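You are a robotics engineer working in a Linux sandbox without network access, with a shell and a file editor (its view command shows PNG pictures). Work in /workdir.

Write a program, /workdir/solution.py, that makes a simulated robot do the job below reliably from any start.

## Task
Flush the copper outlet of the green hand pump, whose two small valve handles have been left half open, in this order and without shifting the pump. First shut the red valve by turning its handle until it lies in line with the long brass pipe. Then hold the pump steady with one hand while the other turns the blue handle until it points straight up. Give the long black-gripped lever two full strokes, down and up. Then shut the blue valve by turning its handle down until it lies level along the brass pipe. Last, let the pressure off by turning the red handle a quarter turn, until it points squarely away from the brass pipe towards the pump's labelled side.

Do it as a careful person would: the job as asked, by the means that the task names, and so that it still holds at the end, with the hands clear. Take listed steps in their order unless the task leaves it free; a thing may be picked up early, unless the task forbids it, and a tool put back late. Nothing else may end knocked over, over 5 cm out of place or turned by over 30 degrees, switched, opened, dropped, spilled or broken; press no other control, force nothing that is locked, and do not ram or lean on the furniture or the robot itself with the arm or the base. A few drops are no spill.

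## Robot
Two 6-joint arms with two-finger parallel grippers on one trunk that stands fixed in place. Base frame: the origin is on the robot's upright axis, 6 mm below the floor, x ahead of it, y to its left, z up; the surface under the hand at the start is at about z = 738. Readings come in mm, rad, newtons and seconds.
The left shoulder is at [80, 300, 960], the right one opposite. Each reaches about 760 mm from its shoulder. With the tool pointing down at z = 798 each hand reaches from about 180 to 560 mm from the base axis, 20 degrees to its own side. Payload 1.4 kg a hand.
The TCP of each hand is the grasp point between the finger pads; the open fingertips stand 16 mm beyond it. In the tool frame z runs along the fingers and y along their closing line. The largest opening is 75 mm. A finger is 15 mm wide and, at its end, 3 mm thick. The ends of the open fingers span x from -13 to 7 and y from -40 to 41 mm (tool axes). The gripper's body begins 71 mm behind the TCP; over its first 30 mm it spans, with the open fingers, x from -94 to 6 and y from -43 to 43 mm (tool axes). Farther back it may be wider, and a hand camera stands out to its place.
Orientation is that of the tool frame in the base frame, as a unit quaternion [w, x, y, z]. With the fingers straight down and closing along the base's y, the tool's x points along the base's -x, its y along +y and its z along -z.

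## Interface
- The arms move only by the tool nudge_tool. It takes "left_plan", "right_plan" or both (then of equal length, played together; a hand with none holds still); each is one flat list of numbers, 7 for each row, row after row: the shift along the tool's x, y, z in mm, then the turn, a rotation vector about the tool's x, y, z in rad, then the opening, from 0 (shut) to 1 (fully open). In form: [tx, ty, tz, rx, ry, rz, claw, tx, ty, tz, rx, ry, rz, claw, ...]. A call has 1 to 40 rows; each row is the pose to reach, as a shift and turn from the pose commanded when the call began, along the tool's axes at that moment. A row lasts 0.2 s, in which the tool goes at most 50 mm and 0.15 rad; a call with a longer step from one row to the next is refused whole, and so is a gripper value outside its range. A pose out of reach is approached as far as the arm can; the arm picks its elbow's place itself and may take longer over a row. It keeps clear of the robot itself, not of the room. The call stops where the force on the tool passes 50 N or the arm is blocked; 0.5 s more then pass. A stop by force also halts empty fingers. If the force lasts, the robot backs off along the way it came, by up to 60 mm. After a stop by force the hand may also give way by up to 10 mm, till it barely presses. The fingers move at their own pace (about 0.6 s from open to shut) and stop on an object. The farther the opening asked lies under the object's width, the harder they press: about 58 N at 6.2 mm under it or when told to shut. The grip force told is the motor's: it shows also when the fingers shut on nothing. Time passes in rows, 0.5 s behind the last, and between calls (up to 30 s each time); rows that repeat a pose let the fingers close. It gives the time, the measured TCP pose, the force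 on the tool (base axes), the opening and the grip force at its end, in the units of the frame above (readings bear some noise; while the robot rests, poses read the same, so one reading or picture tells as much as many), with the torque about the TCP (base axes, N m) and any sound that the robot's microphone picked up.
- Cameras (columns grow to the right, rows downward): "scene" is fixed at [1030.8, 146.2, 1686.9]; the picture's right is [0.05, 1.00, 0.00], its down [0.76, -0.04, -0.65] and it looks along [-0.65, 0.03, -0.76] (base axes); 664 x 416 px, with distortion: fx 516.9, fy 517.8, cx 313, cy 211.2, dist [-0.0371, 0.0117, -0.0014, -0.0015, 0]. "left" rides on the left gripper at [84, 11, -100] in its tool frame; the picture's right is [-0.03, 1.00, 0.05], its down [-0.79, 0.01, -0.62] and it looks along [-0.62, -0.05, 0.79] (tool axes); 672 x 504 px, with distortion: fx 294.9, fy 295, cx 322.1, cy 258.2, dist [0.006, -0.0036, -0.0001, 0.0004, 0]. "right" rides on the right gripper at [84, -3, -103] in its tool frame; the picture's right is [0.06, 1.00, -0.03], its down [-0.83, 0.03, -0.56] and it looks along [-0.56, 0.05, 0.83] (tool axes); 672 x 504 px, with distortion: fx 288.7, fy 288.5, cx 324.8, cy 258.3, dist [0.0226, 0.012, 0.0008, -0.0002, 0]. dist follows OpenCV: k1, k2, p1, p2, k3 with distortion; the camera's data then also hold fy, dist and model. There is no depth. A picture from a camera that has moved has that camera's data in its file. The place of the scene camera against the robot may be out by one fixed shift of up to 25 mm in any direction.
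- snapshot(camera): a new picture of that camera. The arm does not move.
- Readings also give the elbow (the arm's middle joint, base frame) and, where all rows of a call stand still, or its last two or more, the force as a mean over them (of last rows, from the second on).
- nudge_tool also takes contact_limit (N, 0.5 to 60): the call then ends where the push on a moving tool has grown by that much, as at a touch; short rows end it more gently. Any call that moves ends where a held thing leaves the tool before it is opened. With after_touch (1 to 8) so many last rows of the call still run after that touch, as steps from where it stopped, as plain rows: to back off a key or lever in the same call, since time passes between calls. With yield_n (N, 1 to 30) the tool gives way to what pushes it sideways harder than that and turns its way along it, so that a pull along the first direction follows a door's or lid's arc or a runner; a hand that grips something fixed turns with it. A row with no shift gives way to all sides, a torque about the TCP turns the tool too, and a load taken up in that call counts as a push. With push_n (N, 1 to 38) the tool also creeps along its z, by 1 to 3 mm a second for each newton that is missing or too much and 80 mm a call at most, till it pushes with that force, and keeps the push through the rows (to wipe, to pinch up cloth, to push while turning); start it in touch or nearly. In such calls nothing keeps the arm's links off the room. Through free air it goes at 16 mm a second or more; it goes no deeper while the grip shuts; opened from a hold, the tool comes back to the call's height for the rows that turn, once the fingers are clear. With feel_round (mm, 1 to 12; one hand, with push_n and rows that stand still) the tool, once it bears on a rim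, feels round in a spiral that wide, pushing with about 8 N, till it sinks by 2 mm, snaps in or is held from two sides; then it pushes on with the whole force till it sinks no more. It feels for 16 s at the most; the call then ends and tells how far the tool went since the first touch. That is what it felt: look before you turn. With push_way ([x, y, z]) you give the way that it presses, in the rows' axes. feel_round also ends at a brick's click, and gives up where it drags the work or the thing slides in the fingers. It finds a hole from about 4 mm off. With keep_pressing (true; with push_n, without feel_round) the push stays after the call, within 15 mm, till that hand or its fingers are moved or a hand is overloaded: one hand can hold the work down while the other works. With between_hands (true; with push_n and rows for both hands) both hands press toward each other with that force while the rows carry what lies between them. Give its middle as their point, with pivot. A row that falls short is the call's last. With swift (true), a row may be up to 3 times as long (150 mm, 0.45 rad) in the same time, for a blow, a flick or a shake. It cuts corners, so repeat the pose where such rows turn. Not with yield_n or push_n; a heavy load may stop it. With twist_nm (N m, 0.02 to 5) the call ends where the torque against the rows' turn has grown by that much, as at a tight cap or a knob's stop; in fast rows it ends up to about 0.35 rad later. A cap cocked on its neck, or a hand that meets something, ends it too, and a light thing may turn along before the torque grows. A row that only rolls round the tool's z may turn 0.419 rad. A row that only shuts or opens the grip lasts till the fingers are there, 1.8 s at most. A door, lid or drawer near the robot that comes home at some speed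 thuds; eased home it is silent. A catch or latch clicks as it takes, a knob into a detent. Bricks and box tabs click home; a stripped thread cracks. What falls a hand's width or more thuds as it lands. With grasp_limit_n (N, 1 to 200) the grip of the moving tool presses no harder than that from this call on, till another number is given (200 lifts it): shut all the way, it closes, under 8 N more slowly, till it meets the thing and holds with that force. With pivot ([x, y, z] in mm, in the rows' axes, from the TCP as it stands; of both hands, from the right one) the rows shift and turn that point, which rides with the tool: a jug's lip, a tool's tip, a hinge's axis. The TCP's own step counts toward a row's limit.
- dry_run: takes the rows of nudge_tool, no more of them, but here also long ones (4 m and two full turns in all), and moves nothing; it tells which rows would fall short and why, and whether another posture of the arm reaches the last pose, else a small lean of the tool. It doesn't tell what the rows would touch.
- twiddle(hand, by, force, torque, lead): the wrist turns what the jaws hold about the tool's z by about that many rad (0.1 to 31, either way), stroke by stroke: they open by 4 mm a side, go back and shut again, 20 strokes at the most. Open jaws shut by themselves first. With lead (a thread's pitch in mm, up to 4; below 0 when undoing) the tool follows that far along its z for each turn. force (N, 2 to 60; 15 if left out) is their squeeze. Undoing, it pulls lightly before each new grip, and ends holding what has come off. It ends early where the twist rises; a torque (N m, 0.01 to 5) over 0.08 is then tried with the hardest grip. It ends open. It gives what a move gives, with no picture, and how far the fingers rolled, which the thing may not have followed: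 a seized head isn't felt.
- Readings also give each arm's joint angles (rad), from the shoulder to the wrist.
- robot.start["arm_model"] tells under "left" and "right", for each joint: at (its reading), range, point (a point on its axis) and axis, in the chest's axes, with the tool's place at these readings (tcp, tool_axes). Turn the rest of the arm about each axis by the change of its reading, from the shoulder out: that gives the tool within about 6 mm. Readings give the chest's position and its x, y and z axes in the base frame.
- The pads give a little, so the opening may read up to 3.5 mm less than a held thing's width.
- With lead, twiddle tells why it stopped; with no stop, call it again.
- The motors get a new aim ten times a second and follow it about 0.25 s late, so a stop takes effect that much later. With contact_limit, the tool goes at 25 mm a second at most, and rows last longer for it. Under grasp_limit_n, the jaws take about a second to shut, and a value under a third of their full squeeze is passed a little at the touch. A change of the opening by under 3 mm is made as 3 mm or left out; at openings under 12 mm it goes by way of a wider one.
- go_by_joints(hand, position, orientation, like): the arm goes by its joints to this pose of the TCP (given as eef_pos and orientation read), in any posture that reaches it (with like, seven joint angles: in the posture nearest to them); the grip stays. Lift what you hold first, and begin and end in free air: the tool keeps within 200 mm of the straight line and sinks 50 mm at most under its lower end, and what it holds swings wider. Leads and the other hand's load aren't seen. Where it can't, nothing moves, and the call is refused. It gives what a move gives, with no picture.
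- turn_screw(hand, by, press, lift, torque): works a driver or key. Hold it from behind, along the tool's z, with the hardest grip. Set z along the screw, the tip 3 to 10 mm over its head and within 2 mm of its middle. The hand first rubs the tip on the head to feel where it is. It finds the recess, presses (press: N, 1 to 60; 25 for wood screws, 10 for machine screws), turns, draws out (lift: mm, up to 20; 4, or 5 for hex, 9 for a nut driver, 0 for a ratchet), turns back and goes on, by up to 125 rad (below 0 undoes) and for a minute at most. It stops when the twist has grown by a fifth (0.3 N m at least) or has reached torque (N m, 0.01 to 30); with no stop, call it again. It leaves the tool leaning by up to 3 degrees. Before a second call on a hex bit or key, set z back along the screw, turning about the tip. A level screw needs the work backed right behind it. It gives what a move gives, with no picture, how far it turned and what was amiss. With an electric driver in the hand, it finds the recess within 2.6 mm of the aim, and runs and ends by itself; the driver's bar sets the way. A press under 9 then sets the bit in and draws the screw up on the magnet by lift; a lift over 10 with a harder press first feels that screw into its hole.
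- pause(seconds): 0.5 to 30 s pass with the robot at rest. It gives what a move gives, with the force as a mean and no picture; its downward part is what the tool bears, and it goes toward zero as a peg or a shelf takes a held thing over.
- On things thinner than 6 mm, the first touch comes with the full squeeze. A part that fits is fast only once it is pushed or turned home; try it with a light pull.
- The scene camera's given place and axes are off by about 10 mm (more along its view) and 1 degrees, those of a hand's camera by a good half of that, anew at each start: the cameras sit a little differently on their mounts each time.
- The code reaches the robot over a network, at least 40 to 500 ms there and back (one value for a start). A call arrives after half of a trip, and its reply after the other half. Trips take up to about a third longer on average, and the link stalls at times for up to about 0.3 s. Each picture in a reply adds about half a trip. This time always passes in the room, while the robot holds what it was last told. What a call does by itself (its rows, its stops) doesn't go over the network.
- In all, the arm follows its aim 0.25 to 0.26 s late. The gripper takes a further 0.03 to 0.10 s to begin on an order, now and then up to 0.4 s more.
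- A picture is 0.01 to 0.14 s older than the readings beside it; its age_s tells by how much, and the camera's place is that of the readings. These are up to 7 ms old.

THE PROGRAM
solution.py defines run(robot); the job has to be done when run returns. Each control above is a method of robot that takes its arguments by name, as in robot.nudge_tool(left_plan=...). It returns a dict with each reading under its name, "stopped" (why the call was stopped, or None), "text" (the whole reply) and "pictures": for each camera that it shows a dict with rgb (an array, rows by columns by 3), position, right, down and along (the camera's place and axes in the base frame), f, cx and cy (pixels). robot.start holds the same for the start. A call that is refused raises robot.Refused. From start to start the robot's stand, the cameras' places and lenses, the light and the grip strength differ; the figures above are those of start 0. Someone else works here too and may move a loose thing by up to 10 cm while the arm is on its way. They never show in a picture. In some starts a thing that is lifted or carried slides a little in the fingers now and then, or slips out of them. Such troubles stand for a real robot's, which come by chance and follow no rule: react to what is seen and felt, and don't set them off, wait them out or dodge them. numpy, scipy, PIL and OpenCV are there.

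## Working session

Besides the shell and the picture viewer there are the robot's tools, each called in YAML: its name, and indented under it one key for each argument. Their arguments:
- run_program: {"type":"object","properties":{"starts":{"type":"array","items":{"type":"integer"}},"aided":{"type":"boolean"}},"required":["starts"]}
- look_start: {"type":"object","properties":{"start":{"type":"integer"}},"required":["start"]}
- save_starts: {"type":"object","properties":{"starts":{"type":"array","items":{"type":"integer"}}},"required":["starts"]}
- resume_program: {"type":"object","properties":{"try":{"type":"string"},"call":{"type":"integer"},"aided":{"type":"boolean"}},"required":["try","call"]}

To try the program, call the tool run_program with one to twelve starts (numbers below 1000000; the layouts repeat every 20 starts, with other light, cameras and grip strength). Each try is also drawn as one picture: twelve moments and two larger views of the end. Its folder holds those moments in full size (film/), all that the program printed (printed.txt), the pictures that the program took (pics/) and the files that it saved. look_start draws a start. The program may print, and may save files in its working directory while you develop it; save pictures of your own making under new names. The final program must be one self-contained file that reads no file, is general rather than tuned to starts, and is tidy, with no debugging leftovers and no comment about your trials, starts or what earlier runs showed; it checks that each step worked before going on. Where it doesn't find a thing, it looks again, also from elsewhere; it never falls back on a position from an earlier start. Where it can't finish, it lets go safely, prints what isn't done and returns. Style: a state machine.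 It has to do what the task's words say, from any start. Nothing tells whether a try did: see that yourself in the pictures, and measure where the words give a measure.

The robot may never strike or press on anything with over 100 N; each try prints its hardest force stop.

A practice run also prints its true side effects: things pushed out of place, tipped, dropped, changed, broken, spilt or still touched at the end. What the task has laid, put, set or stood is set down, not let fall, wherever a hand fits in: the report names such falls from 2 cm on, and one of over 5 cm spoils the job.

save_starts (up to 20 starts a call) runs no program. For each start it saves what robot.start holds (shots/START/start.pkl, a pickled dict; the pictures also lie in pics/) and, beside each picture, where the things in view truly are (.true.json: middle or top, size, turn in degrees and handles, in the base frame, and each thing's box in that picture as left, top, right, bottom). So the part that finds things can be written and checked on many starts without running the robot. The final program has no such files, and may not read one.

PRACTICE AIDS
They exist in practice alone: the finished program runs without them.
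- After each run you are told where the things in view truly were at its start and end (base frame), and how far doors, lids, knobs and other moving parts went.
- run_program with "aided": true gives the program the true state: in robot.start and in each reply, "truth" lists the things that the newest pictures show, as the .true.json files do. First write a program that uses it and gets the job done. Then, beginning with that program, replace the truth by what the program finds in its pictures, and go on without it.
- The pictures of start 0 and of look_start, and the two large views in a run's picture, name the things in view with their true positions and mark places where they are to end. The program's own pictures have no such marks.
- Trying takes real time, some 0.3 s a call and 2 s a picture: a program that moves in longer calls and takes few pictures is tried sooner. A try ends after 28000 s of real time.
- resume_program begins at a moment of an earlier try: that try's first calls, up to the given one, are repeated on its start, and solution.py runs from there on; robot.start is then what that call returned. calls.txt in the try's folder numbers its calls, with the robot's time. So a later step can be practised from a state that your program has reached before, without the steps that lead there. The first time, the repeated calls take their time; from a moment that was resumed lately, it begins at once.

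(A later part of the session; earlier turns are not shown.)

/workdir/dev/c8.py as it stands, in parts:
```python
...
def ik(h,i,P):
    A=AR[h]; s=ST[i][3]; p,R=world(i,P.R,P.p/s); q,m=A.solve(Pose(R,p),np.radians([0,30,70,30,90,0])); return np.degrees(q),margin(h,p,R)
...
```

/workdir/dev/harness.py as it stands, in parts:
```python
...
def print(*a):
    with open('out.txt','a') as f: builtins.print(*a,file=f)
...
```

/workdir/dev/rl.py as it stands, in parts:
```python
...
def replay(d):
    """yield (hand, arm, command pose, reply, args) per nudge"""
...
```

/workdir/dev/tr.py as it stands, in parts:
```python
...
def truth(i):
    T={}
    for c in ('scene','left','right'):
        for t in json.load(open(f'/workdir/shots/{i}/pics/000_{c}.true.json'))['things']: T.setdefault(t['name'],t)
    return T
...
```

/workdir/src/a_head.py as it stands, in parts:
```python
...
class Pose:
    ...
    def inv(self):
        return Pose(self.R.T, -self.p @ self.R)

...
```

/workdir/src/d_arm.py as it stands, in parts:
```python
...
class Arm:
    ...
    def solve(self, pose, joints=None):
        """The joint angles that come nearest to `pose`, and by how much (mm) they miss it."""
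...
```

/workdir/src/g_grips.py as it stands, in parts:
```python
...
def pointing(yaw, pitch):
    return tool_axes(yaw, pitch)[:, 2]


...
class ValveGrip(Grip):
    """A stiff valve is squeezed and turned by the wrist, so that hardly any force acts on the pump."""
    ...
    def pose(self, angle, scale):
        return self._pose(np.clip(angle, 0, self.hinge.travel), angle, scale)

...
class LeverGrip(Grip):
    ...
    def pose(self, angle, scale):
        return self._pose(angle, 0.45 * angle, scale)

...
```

```bash
cd /workdir && cat dev/build.sh dev/harness.py dev/sum.py dev/ed.py dev/exp4.py
```

```text
#!/bin/bash
# build.sh [extra files...]: src + extras -> solution.py
cd /workdir; cat src/*.py "$@" > solution.py; python -c "import ast;ast.parse(open('solution.py').read())" && wc -l solution.py


# ---- dev harness
import pickle, traceback
np.set_printoptions(precision=1, suppress=True, linewidth=220)
class Recorder:
    def __init__(s, robot): s.r=robot; s.start=robot.start; s.Refused=robot.Refused; s.log=[]; s.T={}; s.note(robot.start)
    def note(s, r):
        tr=r.get('truth')
        if tr: s.T.update({t['name']:t for t in (tr['things'] if isinstance(tr,dict) else tr)})
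    def __getattr__(s, name):
        f=getattr(s.r,name)
        def call(**k):
            r=f(**k); s.note(r); c=dict(r); c.pop('truth',0)
            c['T']={n:s.T[n] for n in ('green test pump','red release valve','blue stub valve','pump lever') if n in s.T}
            s.log.append((name,k,c)); r=dict(r); r.pop('truth',0); return r
        return call
    def true(s):
        T=s.T
        if not T: return ''
        return 'TRUE r %.0f b %.0f l %.0f pump %s %s'%(T['red release valve']['now'],T['blue stub valve']['now'],36-T['pump lever']['now'],T['green test pump']['centre'],T['green test pump']['yaw'])
_run=run
def run(robot):
    global REC
    REC=Recorder(robot)
    try: _run(REC)
    except Exception: print(traceback.format_exc())
    pickle.dump((robot.start,REC.log),open('log.pkl','wb'))
import builtins
def print(*a):
    with open('out.txt','a') as f: builtins.print(*a,file=f)
def wrap(cls,name,after):
    f=getattr(cls,name)
    def g(self,*a,**k):
        pre=self.belief.tool(a[0]) if hasattr(self,'belief') and a and isinstance(a[0],Arm) else None
        r=f(self,*a,**k); after(self,pre,r,*a,**k); return r
    setattr(cls,name,g)
def _look(self,pre,S,arm):
    T=self.belief.tool(arm); REC.log[-1][2]['est']=(T.R,T.p,self.belief.state.copy(),dict(self.angles),self.mounts[arm.hand].R,self.mounts[arm.hand].p,arm.gap)
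    print('look#%d'%len(REC.log),arm.hand,'%.2f %.0f'%(S.match,S.support) if S else 'NONE',T.p-pre.p,'s %.3f'%self.belief.scale)
wrap(Rig,'look',_look)
wrap(Sighting,'measure',lambda s,pre,r,n:print('  measure',n,r if r is None else round(r,1),REC.true()))
wrap(Belief,'pump_moved',lambda s,pre,r,a,b:a>50 and print('  SURPRISE'))
wrap(Rig,'creep',lambda s,pre,r,arm,G,*a:print('  creep#%d'%len(REC.log),G.inv()(s.belief.tool(arm).p),arm.felt[0],'lag %.0f'%np.linalg.norm(arm.reading.p-arm.command.p)))
wrap(Rig,'fingers',lambda s,pre,r,arm,o,**k:print('  fingers',o,arm.gap,pre.inv()(s.belief.tool(arm).p),REC.log[-1][2][arm.hand+'_grasp_force'],REC.true()))
def _take(s,pre,g,arm,name):
    global G_; G_=g.grip; print('take',name,GRIPS[name].index(g.grip))
wrap(Job,'take',_take)
def _strain(s,pre,r,arm,goal,W,o):
    T=s.belief.tool(arm); sc=s.belief.scale; a=G_.angle(T,sc); P=G_.pose(a,sc); w=G_.wrench(a,sc); tq=np.array(REC.log[-1][2][arm.hand+'_torque'])
    print('   > %.1f %.1f u %.2f'%(G_.angle(goal,sc),a,W@w/(w@w)/1000),P.inv()(T.p),arm.gap,arm.felt[0].round(),'tq %.2f'%(tq@G_.hinge.axis),REC.true()[5:])
wrap(Rig,'strain',_strain)
def _nud(s,pre,r,arm,*a): T=s.belief.tool(arm); REC.log[-1][2]['est']=(T.R,T.p,s.belief.state.copy(),dict(s.angles))
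wrap(Rig,'_nudge',_nud)
wrap(Hold,'turn',lambda s,pre,r,g:print('turned',s.grip.name,g,r))
import sys,glob,re,numpy as np
num=lambda s:[float(x) for x in re.findall(r'-?\d+\.?\d*',s)]
for d in sorted(glob.glob(f'/workdir/runs/{sys.argv[1]}*')):
    L=open(d+'/out.txt').read().splitlines(); print('==',d.split('/')[-1]); rows=[]; line=''; M={'left':[],'right':[]}
    def flush(tag):
        global rows,line
        if rows:
            r=np.array([x[:11] for x in rows]); lever=name=='lever'; ld=np.hypot(r[:,8],r[:,9]) if lever else abs(r[:,10])
            tr=(' true %.0f'%rows[-1][11+['red','blue','lever'].index(name)]) if len(rows[-1])>11 else ''
            line+=' |%s n%d end%.1f%s ld%.1f/%.1f gap%.0f-%.0f z%.0f..%.0f F%.0f'%(tag,len(r),r[-1,1],tr,np.median(ld),ld.max(),r[:,6].min(),r[:,6].max(),r[:,5].min(),r[:,5].max(),np.hypot(r[:,7],r[:,8]).max())
        rows=[]
    for l in L:
        w=l.split()
        if not w: continue
        if w[0]=='>': rows.append(num(l))
        elif w[0]=='turned': flush('' if w[3]=='True' else 'NOSTOP')
        elif w[0]=='take': name=w[1]; print(line) if line else 0; line=f'{name}{w[2]} at{cr}'
        elif w[0].startswith('creep'): cr=str([round(x) for x in num(l)[1:4]]).replace(' ','')+'lag'+w[-1]
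        elif w[0].startswith('look'):
            if w[2]=='NONE': line+=' '+w[0]+w[1][0]+':NONE'
            else: M[w[1]].append((float(w[2]),float(w[3])))
        elif w[0]=='measure': line+=f' {w[1][0]}={w[2]}'
        elif w[0]=='fingers':
            if w[1]=='0' and float(w[2])>30: line+=f' hold{cr} {w[2]}'
        elif w[0].startswith('Done'): line+=' DONE'
        else: flush('ABORT'); line+=' !!'+l
    flush('ABORT'); print(line,' minmatch',*[np.min(m,0).tolist() for m in M.values() if m])
def sub(f,a,b):
    s=open(f).read(); assert s.count(a)==1,(f,a,s.count(a)); open(f,'w').write(s.replace(a,b))
def between(f,a,b,new):
    s=open(f).read(); i=s.index(a); j=s.index(b,i) if b else len(s); open(f,'w').write(s[:i]+new+s[j:])


PRESS=0
def drive(self, aim, effort):
    grip, wrench = self.grip, self.grip.wrench(aim, self.scale)
    self.press=min(getattr(self,'press',0)+5,PRESS)
    exerted = self.rig.strain(self.arm, grip.pose(aim, self.scale), effort * wrench+[0,0,-self.press,0,0,0], grip.opening(aim))
    return exerted @ wrench / (wrench @ wrench)
Hold.drive=drive
def run(robot):
    global PRESS
    job=Job(robot); job.find_pump(); PRESS=15
    job.set_valve(job.left,'red',0); ValveGrip.extra=700; job.set_valve(job.left,'red',90)
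```

```bash
cd /workdir && ls dev && cat dev/lib.py dev/tr.py dev/clear.py dev/gr.py dev/c8.py dev/rl.py dev/out.sh; ls runs
```

```text
build.sh
c1.py
c2.py
c3.py
c4.py
c5.py
c6.py
c7.py
c8.py
c9.py
cams2.pkl
clear.py
crop.py
ed.py
err.py
ex1.py
exp1.py
exp2.py
exp3.py
exp4.py
fing.py
fing2.py
fing3.py
gr.py
gr2.py
gr3.py
hand1.py
harness.py
kin.py
lev.py
lib.py
mont.py
mounts.pkl
out.sh
pick.py
rl.py
sfm.pkl
sfm.py
shape.py
sum.py
t1.py
t2.py
t3.py
t5.py
t6.py
tank.py
tr.py
tr2.py
v1.py
v2.py
v3.py
v4.py
v5.py
views.pkl
import glob,pickle,json
for _f in sorted(glob.glob('/workdir/src/*.py')): exec(compile(open(_f).read(),_f,'exec'))
from tr import truth,start,pump_pose
from mont import mont,Image
np.set_printoptions(precision=2,suppress=True,linewidth=200)
def draw(S,k=2,crop=True):
    pic=S.picture; O=Outline(pic,S.camera,S.angles)
    im=cv2.resize((pic.rgb*(0.6+0.4*pic.free[...,None])).astype(np.uint8),None,fx=k,fy=k,interpolation=cv2.INTER_CUBIC)
    if not len(O.points): return Image.fromarray(im)
    off,ev=O.search(pic,3); g=(ev*np.exp(-.5*off**2)).sum(1)
    for p,w in zip(O.pixels,g):
        x,y=np.round((p+.5)*k-.5).astype(int); im[y:y+1+(k>1),x:x+1+(k>1)]=(0,255,0) if w>.15 else (255,0,255)
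    im=Image.fromarray(im)
    if crop: im=im.crop((*np.maximum(O.pixels.min(0)-15,0)*k,*np.minimum(O.pixels.max(0)+15,pic.rgb.shape[1::-1])*k))
    return im
def tool_of(r,h):
    q=r[h+'_orientation']; return Pose(Rotation.from_quat([*q[1:],q[0]]).as_matrix(),r[h+'_eef_pos'])
def sight(v):
    pic=Picture(v['d']); pic.free=v['free'].astype(np.float32); return Sighting(pic,Pose(*v['cam']),v.get('angles',dict(red=45,blue=45,lever=36)))
import json,pickle,numpy as np
def truth(i):
    T={}
    for c in ('scene','left','right'):
        for t in json.load(open(f'/workdir/shots/{i}/pics/000_{c}.true.json'))['things']: T.setdefault(t['name'],t)
    return T
def start(i): return pickle.load(open(f'/workdir/shots/{i}/start.pkl','rb'))
if __name__=='__main__':
  for i in range(20):
    T=truth(i); print('---',i, start(i)['pictures']['scene']['position'],start(i)['left_eef_pos'],start(i)['right_eef_pos'])
    for n in T:
        if any(k in n for k in ('pump','valve','blanking')): print('  ',{k:v for k,v in T[n].items() if k not in('box','moves','tilt')})
def pump_pose(T):
    """origin, yaw, scale of the pump from truth (dict by name), by least squares on the pivots"""
    M=np.array([[-48,40,168],[-68,-110,173],[40,160,205],[0,0,125.]])
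    P=np.array([T['red release valve']['pivot'],T['blue stub valve']['pivot'],T['pump lever']['pivot'],T['green test pump']['centre']])
    s=sum(T['green test pump']['size'])/(361+172+250)
    m=M-M.mean(0); p=P-P.mean(0)
    a=np.arctan2((m[:,0]*p[:,1]-m[:,1]*p[:,0]).sum(),(m[:,:2]*p[:,:2]).sum())
    R=np.array([[np.cos(a),-np.sin(a),0],[np.sin(a),np.cos(a),0],[0,0,1]])
    o=P.mean(0)-s*R@M.mean(0)
    return o,a,s
from lib import *; from kin import Kin
from functools import lru_cache
def surf(c,step=5):
    c=np.array(c,float); H=ConvexHull(c); P=[]
    for s in H.simplices:
        a,b,d=c[s]; n=int(max(np.linalg.norm(a-b),np.linalg.norm(a-d),np.linalg.norm(b-d))/step)+1
        P+=[a+(b-a)*i/n+(d-a)*j/n for i in range(n+1) for j in range(n+1-i)]
    P=np.vstack([c,P]); return P[np.unique((P/step*1.3).round(),axis=0,return_index=True)[1]]
@lru_cache(None)
def hand_pts(gap):
    P=[]
    for sd in(-1,1):
        y=lambda t:sd*(gap/2+t)
        mid=box((6.5,),(y(0),y(6.5)),(-10.5,))+box((-32,),(y(0),y(5)),(-10.5,))
        P+=[surf(box((-8,6.5),(y(-1),y(2)),(16,))+mid,3),surf(mid+box((-72,6.5),(y(0),y(23)),(-49,))+box((-94,6.5),(y(0),y(27)),(-60,-71)),7)]
    P+=[surf(box((-94,6),(-45,45),(-71,-103)),8),surf(rod((-44,0,-103),(-44,0,-225),31,10),12),surf(box((-100,-60),(-25,25),(-103,-215)),12),surf(rod((-20,0,-140),(90,0,-138),7,6),8),surf(rod((88,0,-118),(106,0,-148),19,8),7)]
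    return np.vstack(P)
OBST=[Solid(box((-83,-77),(-170,170),(0,121)),'frontwall'),Solid(box((77,83),(-170,170),(0,121)),'backwall'),Solid(box((-82,82),(70,180),(0,123)),'deck'),Solid(box((-82,82),(-180,-140),(0,123)),'deck2'),Solid(box((31,49),(95,115),(170,255)),'piston')]+PUMP[4:]
def clearance(R,p,gap,s,angles,skip=lambda o:False,who=False):
    """R,p: tool in the model frame (p in model units)"""
    P=hand_pts(round(gap))@R.T/s+p; best=(999,None)
    for o in OBST:
        if skip(o): continue
        Q=HINGES[o.joint].at(angles[o.joint]).inv()(P) if o.joint else P
        Q=Q[((Q-o.middle)**2).sum(1)<(o.radius+min(best[0],45))**2]
        if len(Q): best=min(best,(o.distance(Q).min(),o.material+str(o.middle.round())),key=lambda b:b[0])
    return (round(best[0]*s,1),best[1]) if who else best[0]*s
ST={i:(start(i),*pump_pose(truth(i))) for i in range(20)}
KK={h:Kin(ST[0][0],h) for h in HANDS}
def world(i,R,p): _,o,a,s=ST[i]; Rp=rot(Z*a); return o+s*Rp@p,Rp@R
def margin(h,p,R):
    """closed form: spare reach (mm) and spare wrist angle (deg)"""
    base=np.array([60,300 if h=='left' else -300,960]); w=p+R@[-44,0,-166.3]-base
    az=np.arctan2(w[1],w[0]); L=rot(-Z*az)@R; z=L[:,2]; pitch=np.arctan2(-z[2],z[0]); yaw=np.arcsin(z[1])
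    r=np.array([np.hypot(*w[:2])-20-74*np.cos(pitch),w[2]+74*np.sin(pitch)]); return 516-np.linalg.norm(r)
if __name__=='__main__':
    K=KK['left']; p,R,P,A=K.fk(K.at,True); print((P-p)@R,A@R,np.linalg.norm(np.diff(P,axis=0),axis=1))
from clear import *
import itertools
OBST+= [Solid(box((-260,-30),(-450,-255),(0,265)),'rbottle'),Solid(box((-260,-30),(215,450),(0,275)),'lbottle')]
def grip(name,a,z,r,depth,s=1,sign=1):
    H=HINGES[name]; h=H.at(a).R@-Y; x=sign*unit(h-(h@z)*z); R=np.c_[x,np.cross(z,x),z]
    return Pose(R,H.pivot+r*h-z*(16-depth)/s)
if __name__=='__main__':
    print('red: clearance at a=0,45,90 (excluding pipe), reach margins left (min / median)')
    for yaw in (-30,-20,-10,0,10,20):
        for pitch in (40,50,60,70):
            z=tool_axes(yaw,pitch)[:,2]; G=[grip('red',a,z,36,9) for a in(0,45,90)]
            m=np.array([[margin('left',*world(i,P.R,P.p)) for P in G] for i in range(20)])
            print(yaw,pitch,*[ '%.0f %s'%clearance(P.R,P.p,32,.93,dict(red=a,blue=45,lever=36),lambda o:o.joint=='red' or o is PUMP[4],True) for a,P in zip((0,45,90),G)],m.min(0).round(),(m>10).sum(0))
from gr import *
AR={h:Arm(h,ST[0][0]) for h in HANDS}
def ik(h,i,P):
    A=AR[h]; s=ST[i][3]; p,R=world(i,P.R,P.p/s); q,m=A.solve(Pose(R,p),np.radians([0,30,70,30,90,0])); return np.degrees(q),margin(h,p,R)
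if __name__=='__main__':
  print([(i,*np.round(ST[i][1]).astype(int).tolist(),round(np.degrees(ST[i][2]))) for i in range(20)])
  for pitch in (62,52,42):
    for yaw in (15,3,-8,-20):
        g=ValveGrip('red',28,(-7.5,0,9.7),1,pointing(yaw,pitch),pointing(yaw,pitch))
        c=[clearance(g.pose(a,.93).R,g.pose(a,.93).p/.93,gap,.93,dict(red=a,blue=45,lever=36),lambda o:o.joint=='red' or o is PUMP[4],True) for a,gap in ((0,15),(0,36))]
        r=[ik('left',i,g.pose(0,ST[i][3])) for i in range(20)]
        print('red',pitch,yaw,' '.join('%.0f%s'%(d,w[:2]) for d,w in c),'| J6',*['%.0f'%q[5] if m>5 else '--' for q,m in r])
  for pitch in (35,20,5):
    for yaw in (-8,10):
        g=ValveGrip('blue',33,(0,0,7.5),-1,pointing(yaw,pitch),pointing(yaw,pitch))
        r=[ik('right',i,g.pose(0,ST[i][3])) for i in range(20)]
        print('blue',pitch,yaw,'| J6',*['%.0f'%-q[5] if m>5 else '--' for q,m in r])
from lib import *
def replay(d):
    """yield (hand, arm, command pose, reply, args) per nudge"""
    st,log=pickle.load(open(glob.glob(f'/workdir/runs/{d}*/log.pkl')[0],'rb')); A={h:Arm(h,st) for h in HANDS}
    for n,k,c in log:
        if n!='nudge_tool': continue
        for h in HANDS:
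            A[h].read(c)
            if h+'_plan' in k:
                r=np.array(k[h+'_plan'][-7:]); A[h].command=A[h].command@Pose().moved(r[:6]); yield h,A[h],c,k
#!/bin/bash
cat /workdir/runs/$1*/out.txt | sed 's/\.0,/,/g; s/  */ /g; s/pump \[/[/; s/\[ /[/g; s/\. /  /g; s/\.\]/]/g;s/\.0\]/]/g; s/  */ /g'
002_start0
003_start0
004_start10
004_start17
004_start4
004_start9
005_start0
006_start0
007_start0
008_start0
009_start0
010_start0
010_start1
010_start2
011_start1
012_start1
013_start1
```

```bash
cd /workdir && cat runs/013*/out.txt | cut -c1-170
```

```text
look#3 left 0.48 281 [-47.1 -33.3 -51.6] s 1.004
look#4 right 0.53 309 [-29.3   8.8  14. ] s 1.014
look#6 left 0.49 513 [-1.4  4.6  3.2] s 1.020
  measure red 43.0 TRUE r 45 b 45 l 36 pump [658.0, 31.0, 922.0] -89.0
look#8 right 0.52 382 [-1.  -1.3 -3.7] s 1.020
  measure lever 36.0 TRUE r 45 b 45 l 36 pump [658.0, 31.0, 922.0] -89.0
  measure blue 44.0 TRUE r 45 b 45 l 36 pump [658.0, 31.0, 922.0] -89.0
look#10 left 0.45 398 [-2.1  0.9 -0.8] s 1.021
look#12 left 0.44 353 [-0.4  0.5  0.6] s 1.022
  creep#18 [-0.4  0.8 -0.4] [-8.8  3.8 -3.4] lag 4
  fingers 0 15.5 [-0.1 -2.3  0.7] 57.1 TRUE r 45 b 45 l 36 pump [658.0, 31.0, 922.0] -89.0
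take red 1
   > 37.2 42.9 u 0.00 [ 0.8 -1.   1.6] 15.5 [-5.  4.  1.] tq 0.71 r 44 b 45 l 36 pump [658.0, 31.0, 922.0] -89.0
   > 35.9 40.5 u -0.29 [0.8 1.6 2.9] 15.5 [-8.  5.  6.] tq 0.79 r 42 b 45 l 36 pump [658.0, 31.0, 922.0] -89.0
   > 33.5 36.9 u -0.51 [1.  3.2 3.7] 15.5 [-6.  3. 10.] tq 0.75 r 39 b 45 l 36 pump [658.0, 31.0, 922.0] -89.0
   > 29.9 32.6 u -0.69 [0.7 3.4 4.1] 15.5 [ 0. -0. 14.] tq 0.76 r 35 b 45 l 36 pump [658.0, 31.0, 922.0] -89.0
   > 25.6 28.2 u -0.82 [0.8 3.7 4.2] 15.9 [-2.  0. 12.] tq 0.75 r 31 b 45 l 36 pump [658.0, 31.0, 922.0] -89.0
   > 21.2 23.2 u -0.95 [0.4 4.3 4.8] 15.9 [-8.  2. 10.] tq 0.81 r 26 b 45 l 36 pump [658.0, 31.0, 922.0] -89.0
   > 16.2 17.9 u -1.05 [-0.1  3.8  5.2] 15.9 [ 2. -4. 15.] tq 0.79 r 21 b 45 l 36 pump [658.0, 31.0, 922.0] -89.0
   > 10.9 12.2 u -1.13 [-0.   4.2  5.4] 15.9 [ 2. -3. 14.] tq 0.76 r 16 b 45 l 36 pump [658.0, 31.0, 922.0] -89.0
   > 5.2 6.9 u -1.20 [-0.2  4.2  6.2] 15.9 [-3. -1. 12.] tq 0.78 r 10 b 45 l 36 pump [658.0, 31.0, 922.0] -89.0
   > 0.0 1.1 u -1.28 [-0.6  4.4  7. ] 15.9 [-8.  1. 11.] tq 0.77 r 4 b 45 l 36 pump [658.0, 31.0, 922.0] -89.0
   > -2.4 -1.8 u -1.34 [-0.7  3.3  7.3] 15.9 [ 0. -2. 12.] tq 0.88 r 1 b 45 l 36 pump [658.0, 31.0, 922.0] -89.0
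   > -5.3 -3.0 u -1.37 [-0.8  3.1  8.1] 15.9 [-4.  0. 10.] tq 0.99 r -0 b 45 l 36 pump [658.0, 31.0, 922.0] -89.0
   > -6.5 -3.1 u -1.48 [-1.   2.9  8. ] 15.9 [ 2. -4. 14.] tq 1.05 r -0 b 45 l 36 pump [658.0, 31.0, 922.0] -89.0
   > -6.6 -3.0 u -1.66 [-1.2  2.7  8.2] 15.9 [ 1. -4. 14.] tq 1.00 r -0 b 45 l 36 pump [658.0, 31.0, 922.0] -89.0
   > -6.5 -3.0 u -1.83 [-1.2  2.9  8.3] 15.9 [-7.  1. 10.] tq 0.82 r -0 b 45 l 36 pump [658.0, 31.0, 922.0] -89.0
   > -6.5 -3.1 u -2.01 [-1.2  2.7  8.2] 15.9 [ 1. -6. 15.] tq 0.96 r -0 b 45 l 36 pump [658.0, 31.0, 922.0] -89.0
turned red 0 True
  fingers 28 28.5 [-0.5 -0.8  0.9] 0.1 TRUE r -0 b 45 l 36 pump [658.0, 31.0, 922.0] -89.0
look#40 left 0.49 532 [ 0.6  1.3 -1.6] s 1.022
  measure red 0.0 TRUE r 0 b 45 l 36 pump [658.0, 31.0, 922.0] -89.0
look#42 left 0.47 384 [-1.6  0.8 -0.9] s 1.023
look#44 left 0.42 268 [-0.4  0.5 -0.5] s 1.024
  creep#50 [-0.8  0.9 -0.9] [-14.1   6.   -3.6] lag 5
  fingers 0 15.5 [ 1.3 -1.4  0.3] 57.1 TRUE r 0 b 45 l 36 pump [658.0, 31.0, 922.0] -89.0
take red 1
   > 6.7 1.3 u 0.00 [1.7 1.1 0.8] 15.5 [-7.  3.  1.] tq -0.72 r 0 b 45 l 36 pump [658.0, 31.0, 922.0] -89.0
   > 8.3 4.0 u 0.27 [3.1 3.1 1.3] 15.5 [ 2. -2. 10.] tq -0.77 r 2 b 45 l 36 pump [658.0, 31.0, 922.0] -89.0
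   > 11.0 7.6 u 0.48 [3.9 4.1 2.7] 15.5 [ 2. -2. 15.] tq -0.79 r 5 b 45 l 36 pump [658.0, 31.0, 922.0] -89.0
   > 14.6 11.6 u 0.66 [4.2 3.7 2.9] 15.9 [-5.  3. 10.] tq -0.77 r 8 b 45 l 36 pump [658.0, 31.0, 922.0] -89.0
   > 18.6 16.1 u 0.81 [4.9 3.2 3. ] 15.9 [-4.  1. 11.] tq -0.90 r 12 b 45 l 36 pump [658.0, 31.0, 922.0] -89.0
   > 23.1 21.3 u 0.93 [5.4 2.3 2.9] 16.3 [ 1.  0. 15.] tq -0.80 r 17 b 45 l 36 pump [658.0, 31.0, 922.0] -89.0
   > 28.3 27.0 u 1.02 [6.1 1.6 3.1] 16.3 [-5.  4. 10.] tq -0.78 r 22 b 45 l 36 pump [658.0, 31.0, 922.0] -89.0
   > 34.0 33.2 u 1.08 [6.5 0.5 2.9] 16.3 [ 4.  1. 14.] tq -0.74 r 28 b 45 l 36 pump [658.0, 31.0, 922.0] -89.0
   > 40.2 39.8 u 1.13 [ 6.7 -0.3  2.9] 16.3 [ 4.  0. 14.] tq -0.76 r 35 b 45 l 36 pump [658.0, 31.0, 922.0] -89.0
   > 46.8 46.4 u 1.14 [ 6.6 -0.6  2.8] 16.3 [ 0.  1. 14.] tq -0.79 r 43 b 45 l 36 pump [658.0, 31.0, 922.0] -89.0
   > 53.4 53.3 u 1.17 [ 6.9 -1.3  2.9] 15.9 [-0.  2. 15.] tq -0.80 r 50 b 45 l 36 pump [658.0, 31.0, 922.0] -89.0
   > 60.3 60.9 u 1.17 [ 7.3 -2.   3.2] 15.5 [-7.  5. 10.] tq -0.72 r 59 b 45 l 36 pump [658.0, 31.0, 922.0] -89.0
   > 67.9 67.8 u 1.14 [ 6.7 -2.6  3.1] 15.5 [-3.  4. 11.] tq -0.76 r 66 b 45 l 36 pump [658.0, 31.0, 922.0] -89.0
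   > 74.8 75.1 u 1.14 [ 5.7 -3.7  1.9] 15.5 [ 2.  1. 16.] tq -0.84 r 73 b 45 l 36 pump [658.0, 31.0, 922.0] -89.0
   > 82.1 82.9 u 1.13 [ 4.9 -4.9  0.7] 15.2 [-2.  2. 14.] tq -0.76 r 81 b 45 l 36 pump [658.0, 31.0, 922.0] -89.0
   > 89.9 91.0 u 1.09 [ 3.3 -5.2 -0.3] 14.4 [ 5. -2. 16.] tq -0.83 r 90 b 45 l 36 pump [658.0, 31.0, 922.0] -89.0
   > 94.5 93.4 u 1.03 [ 2.9 -5.5 -0.2] 15.2 [-6.  2. 13.] tq -1.25 r 90 b 45 l 36 pump [658.0, 31.0, 922.0] -89.0
   > 96.9 95.9 u 1.09 [ 2.3 -6.  -0.5] 15.9 [-1.  1. 14.] tq -1.29 r 90 b 45 l 36 pump [658.0, 31.0, 922.0] -89.0
   > 99.4 98.3 u 1.14 [ 1.8 -6.3 -0.5] 16.6 [-3.  2. 13.] tq -1.34 r 90 b 45 l 36 pump [658.0, 31.0, 922.0] -89.0
   > 101.8 100.4 u 1.20 [ 1.2 -6.4 -0.5] 17.4 [-3.  2. 13.] tq -1.40 r 90 b 45 l 36 pump [658.0, 31.0, 922.0] -89.0
   > 103.9 102.6 u 1.27 [ 0.5 -6.8 -0.6] 18.1 [-6.  2. 12.] tq -1.49 r 90 b 45 l 36 pump [658.0, 31.0, 922.0] -89.0
   > 106.1 104.6 u 1.33 [-0.1 -7.2 -0.6] 18.9 [-4.  2. 13.] tq -1.61 r 90 b 45 l 36 pump [658.0, 31.0, 922.0] -89.0
turned red 90 False
  fingers 28 28.1 [ 0.9 -1.5 -0.6] 0.1 TRUE r 90 b 45 l 36 pump [658.0, 31.0, 922.0] -89.0
look#78 left 0.49 520 [ 0.5  0.6 -1.1] s 1.023
  measure red None TRUE r 90 b 45 l 36 pump [658.0, 31.0, 922.0] -89.0
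look#80 left 0.52 511 [-0.2 -0.7 -0.1] s 1.022
  measure red 90.0 TRUE r 90 b 45 l 36 pump [658.0, 31.0, 922.0] -89.0
```

```bash
cd /workdir/dev && export OMP_NUM_THREADS=1 && cat > f1.py <<'E'
from rl import *
import sys
np.set_printoptions(precision=1,suppress=True,linewidth=200)
for d in sys.argv[1:]:
    print(d); prev={}
    for h,A,c,k in replay(d):
        pl=np.reshape(k[h+'_plan'],(-1,7))
        if h in prev and np.abs(pl[:,:6]).max()<1e-6 and pl[-1,6]*75<prev[h][2]-3:
            R,q,g=prev[h]; qc=A.solve(A.command,A.joints)[0]
            print(' ',h,'gap %.0f>%.0f'%(g,A.gap),'lead',R.inv()(A.command.p),'shift',R.inv()(A.reading.p),'| dq lead(mrad)',(qc-q)*1e3,'moved',(A.joints-q)*1e3)
        prev[h]=(A.reading,A.joints,A.gap)
E
python f1.py 010_start0 010_start1 010_start2 011 012 013
```

```text
010_start0
010_start1
010_start2
011
012
013
```

```bash
cd /workdir/dev && export OMP_NUM_THREADS=1 && sed -i 's/np.abs(pl\[:,:6\]).max()<1e-6/np.abs(pl[:,:3]).max()<0.3 and len(pl)==3/' f1.py && python f1.py 010_start0 010_start1 010_start2 011 012 013
```

```text
010_start0
  left gap 36>14 lead [-0.3 -1.6  3.8] shift [-0.5 -1.3  0.6] | dq lead(mrad) [ 2.  11.9 -5.8 -6.5  5.2  2.1] moved [  0.   2.  -1.  -4.  -4. -12.]
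  left gap 75>47 lead [-1.5 -0.1  3.1] shift [-0.6 -0.4  1.1] | dq lead(mrad) [ -2.9  11.7 -17.    4.3  -6.7  -5.5] moved [-2.  2. -6.  0. -7. -2.]
  right gap 36>14 lead [ 2.9 -5.8  3.7] shift [ 0.3 -1.2 -0.2] | dq lead(mrad) [-7.5 13.  -3.2 -2.2 -8.  -6.6] moved [-2.  0. -2.  9.  1.  7.]
  left gap 63>45 lead [0.4 2.9 3.6] shift [ 0.5 -0.3 -0.1] | dq lead(mrad) [  2.1  13.  -17.4  11.7   1.4  -0. ] moved [0. 0. 0. 0. 0. 0.]
  left gap 75>47 lead [-0.3  0.6  3.1] shift [-0.3 -0.7  0.8] | dq lead(mrad) [ -0.9  10.9 -11.5   2.8   4.2  -2.5] moved [ 0.  2. -1.  0. -2.  0.]
  right gap 36>13 lead [ 2.8 -0.   2. ] shift [-2.5  1.1  0.3] | dq lead(mrad) [ -0.8  11.2 -12.9   8.8   0.5  -0.8] moved [  0.   0. -12.  14.  -3.   0.]
  left gap 36>14 lead [ 0.8 -0.2  3.5] shift [-0.1 -1.2  0.1] | dq lead(mrad) [ 1.  12.  -8.6 -2.3  2.  -4.4] moved [ 0.  0.  0. -3.  0.  7.]
010_start1
  left gap 36>16 lead [0.6 1.4 4.9] shift [1.5 1.  4.9] | dq lead(mrad) [ -0.7   0.2  18.5 -17.5  -0.1  -4.3] moved [  2.  -3.  26. -26.   2. -16.]
  left gap 75>51 lead [-1.9  1.5  3.1] shift [-2.2  0.3  0.6] | dq lead(mrad) [ -5.8   8.3  -6.3 -11.2  -6.1  -0.3] moved [-1.  2. -5. -3. -2.  2.]
  right gap 36>15 lead [ 1.8 -1.8  4.5] shift [-0.1  0.1 -0. ] | dq lead(mrad) [ -4.7  15.6 -17.4  15.7  -9.2   0.5] moved [2. 0. 0. 0. 0. 0.]
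  left gap 62>45 lead [-3.3  3.2  2.8] shift [ 0.1 -2.2  0.2] | dq lead(mrad) [-3.4  9.4 -4.8  3.6  1.3 -1.1] moved [ 0.  1. -3. -5.  1. -2.]
  left gap 75>51 lead [0.6 0.3 3.2] shift [-0.6 -0.5  0.2] | dq lead(mrad) [-3.5 10.6 -7.8 -1.6 -5.1 -0.6] moved [ 0.  2. -2.  0. -2.  0.]
  right gap 36>14 lead [-0.1 -0.   3.2] shift [-0.4 -1.   0.5] | dq lead(mrad) [ -3.4   9.1 -12.    4.6  -2.5   4.1] moved [-1. -2.  0.  0.  0.  2.]
  left gap 36>16 lead [-1.2 -2.8 -2.1] shift [-0.3 -1.1 -2.7] | dq lead(mrad) [ -4.9   1.5 -13.5   4.8  -6.   -8. ] moved [  0.  -1.  -9.   6.   0. -10.]
010_start2
  left gap 36>14 lead [-1.4  2.3  4.7] shift [-0.1 -0.7 -0.1] | dq lead(mrad) [-4.5 12.1 -3.  -3.5  0.8 -3.5] moved [ 0.  0.  0. -5.  0. -6.]
  left gap 75>46 lead [1.1 1.1 2.8] shift [-0.2  0.9 -0.2] | dq lead(mrad) [ -3.6  10.7 -13.    4.8  -3.2  -4. ] moved [-1.  0. -7. 10.  0. -6.]
  right gap 36>14 lead [ 1.4 -3.2  3. ] shift [-0.3  1.1  0. ] | dq lead(mrad) [ -3.6  10.4  -9.9   7.8  -4.5 -10.4] moved [ 0. -2.  0. -5. -7. -7.]
  left gap 62>44 lead [-1.7  4.5  3.1] shift [-0.2 -0.4  1. ] | dq lead(mrad) [  1.9  13.6 -12.6  11.8   2.3  -1. ] moved [ 0.  2. -5.  5.  0.  0.]
  left gap 75>46 lead [1.5 2.1 2.9] shift [-0.2  1.1  1. ] | dq lead(mrad) [ -5.   11.5  -6.2  -2.9  -3.9 -10.1] moved [ -2.   2.  -2.   0.   0. -10.]
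  right gap 36>13 lead [ 4.3 -1.3  3.2] shift [ 0.1  0.5 -0.1] | dq lead(mrad) [-4.6 11.9 -7.9  1.8 -5.8 -3.2] moved [ 0.  0. -2.  0. -2.  0.]
  left gap 36>14 lead [-2.9  5.3  6.5] shift [-0.1  1.1  0.5] | dq lead(mrad) [-4.3 11.8  1.6  3.  -2.9 -3.8] moved [ 0.  0.  0.  2. -1.  0.]
011
  left gap 75>30 lead [ 0.3  4.5 11.6] shift [1.7 0.9 6.2] | dq lead(mrad) [ -8.7  17.3   9.1 -12.  -10.9  -2. ] moved [ -2.  10.   4. -10.  -9.   1.]
  left gap 30>0 lead [-1.5  3.5  5.4] shift [-0.2  0.1 -0.6] | dq lead(mrad) [-6.7  7.3  5.  -1.9 -1.9 -3. ] moved [-1.  0. -4.  5.  0.  0.]
012
  left gap 36>0 lead [0.1 2.2 6.9] shift [1.2 0.9 3. ] | dq lead(mrad) [ -3.7   3.3  21.  -20.9  -3.9  -5.1] moved [ 2.  9. -3.  2.  1.  0.]
013
  left gap 36>16 lead [-0.2  0.4  3.6] shift [-0.3 -2.1  0.7] | dq lead(mrad) [-1.4  6.9 -2.5 -4.5 -1.4  1.2] moved [  0.  -2.   3. -17.  -2. -16.]
  left gap 36>16 lead [-0.8  1.1  4.4] shift [ 1.2 -1.4  0.4] | dq lead(mrad) [-3.2  6.9  4.4 -6.6 -1.9  0.9] moved [  0.  10. -16.   3.  -4.   7.]
```

```bash
cd /workdir/dev && export OMP_NUM_THREADS=1 && cat c9.py && cat > c10.py <<'E'
from c8 import *
print('starts            ',*['%4d'%i for i in range(20)])
def row(tag,h,g,angs):
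    out=[]
    for i in range(20):
        r=[ik(h,i,g.pose(a,ST[i][3])) for a in angs]
        m=min(x[1] for x in r); j=max(abs(x[0][5]) for x in r)
        out.append('  --' if m<8 else '%4.0f'%j)
    print('%-18s'%tag,*out)
for pitch in (58,50,45):
  for yaw in (0,-8):
    g=ValveGrip("red", 28, (-7.5, 0, 9.7), 1, pointing(yaw + 3, pitch + 2), pointing(yaw, pitch))
    row(f'red+ open {pitch} {yaw}','left',g,(0,45,104))
for pitch in (60,52,45):
  for yaw in (-10,0):
    g=ValveGrip("red", 33, (-7.5, 0, 10), -1, pointing(yaw, pitch), pointing(yaw, pitch))
    row(f'red- shut {pitch} {yaw}','left',g,(50,20,-14))
for yaw in (0,10,20):
  for pitch in (15,7):
    g=ValveGrip("blue", 33, (0, 0, 7.5), -1, pointing(yaw - 8, pitch + 5), pointing(yaw, pitch))
    row(f'blue {yaw} {pitch}','right',g,(0,45,90))
print([ (truth(i)['red release valve']['now'],truth(i)['blue stub valve']['now'],truth(i)['pump lever']['now']) for i in range(20)])
E
python c10.py
```

```text
from c8 import *
for pitch in (60,52):
  for yaw in (0,-10,-20):
    for rad in (29,33):
        g=ValveGrip('red',rad,(-7.5,0,10),-1,pointing(yaw,pitch),pointing(yaw,pitch))
        c=[clearance(g.pose(a,.92).R,g.pose(a,.92).p/.92,gap,.92,dict(red=a,blue=45,lever=36),lambda o:o.joint=='red',True) for a,gap in ((-5,15),(0,15),(0,28),(20,15),(45,15),(45,36))]
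        r=[ik('left',i,g.pose(45,ST[i][3])) for i in range(20)]; r0=[ik('left',i,g.pose(0,ST[i][3])) for i in range(20)]
        print(pitch,yaw,rad,' '.join('%.0f(%s)'%(d,w.split()[1]) for d,w in c),'|',*(['%.0f'%-q[5] if m0>8 else '--' for (q,m),(_,m0) in zip(r,r0)] if rad==29 else []))
starts                0    1    2    3    4    5    6    7    8    9   10   11   12   13   14   15   16   17   18   19
red+ open 58 0      103   --  108  106  114  107  108  107   --  105  118  110  111  104  103  105  109  110  104   98
red+ open 58 -8     101   --  106  105  112  106  107  106  103  104  116  109  110  103  102  103  108  109  103   97
red+ open 50 0      103  114  107  105  113  107  108  106  103  104  117  109  110  103  103  104  109  110  103   98
red+ open 50 -8     101  112  105  104  111  105  106  105  102  103  115  108  108  102  101  102  107  108  102   97
red+ open 45 0      102  113  107  105  112  106  107  106  103  104  116  109  110  103  102  104  108  109  103   98
red+ open 45 -8     100  110  105  103  110  104  105  104  101  102  114  107  107  101  101  102  106  107  101   96
red- shut 60 -10    116   --  112  113   --   --  111  113   --   --  101   --   --  116  116  114  110   --   --  118
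red- shut 60 0      115   --  111  113   --   --  110  112   --   --   99   --   --   --  115  113   --   --   --  118
red- shut 52 -10    114   --  110  111  104  110  109  111  114  113   99  107  107  114  114  112  108  107  114  118
red- shut 52 0      114   --  109  111  103  110  109  110  114  113   98  107  106  114  114  111  107  107  114  118
red- shut 45 -10    112  102  108  109  102  108  107  109  112  111   97  106  105  112  112  110  106  105  112  117
red- shut 45 0      112  102  108  109  102  108  107  109  112  111   96  105  105  112  112  109  105  105  112  117
blue 0 15           106   99  103  103  101  105  102  104  105  104  101  103  103  106  105  107  105  103  106  107
blue 0 7            100   95   98   98   97  100   98   99   99   99   97   98   98  100   99  101  100   98  100  101
blue 10 15          102   96  100  100   98  102   99  101  102  101   98  100   99  103  102  103  102   99  102  103
blue 10 7            98   94   96   96   95   97   96   97   97   97   95   96   96   98   97   98   97   96   98   98
blue 20 15          100   95   98   98   96   99   98   99  100   99   96   98   97  100  100  101   99   97  100  101
blue 20 7            96   93   95   95   94   96   95   96   96   96   94   95   95   96   96   97   96   95   96   97
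[(45.0, 45.0, -0.0), (45.0, 45.0, -0.0), (45.0, 45.0, -0.0), (45.0, 45.0, -0.0), (45.0, 45.0, -0.0), (45.0, 45.0, -0.0), (45.0, 45.0, -0.0), (45.0, 45.0, -0.0), (45.0, 45.0, -0.0), (45.0, 45.0, -0.0), (45.0, 45.0, -0.0), (45.0, 45.0, -0.0), (45.0, 45.0, -0.0), (45.0, 45.0, -0.0), (45.0, 45.0, -0.0), (45.0, 45.0, -0.0), (45.0, 45.0, -0.0), (45.0, 45.0, -0.0), (45.0, 45.0, -0.0), (45.0, 45.0, -0.0)]
```

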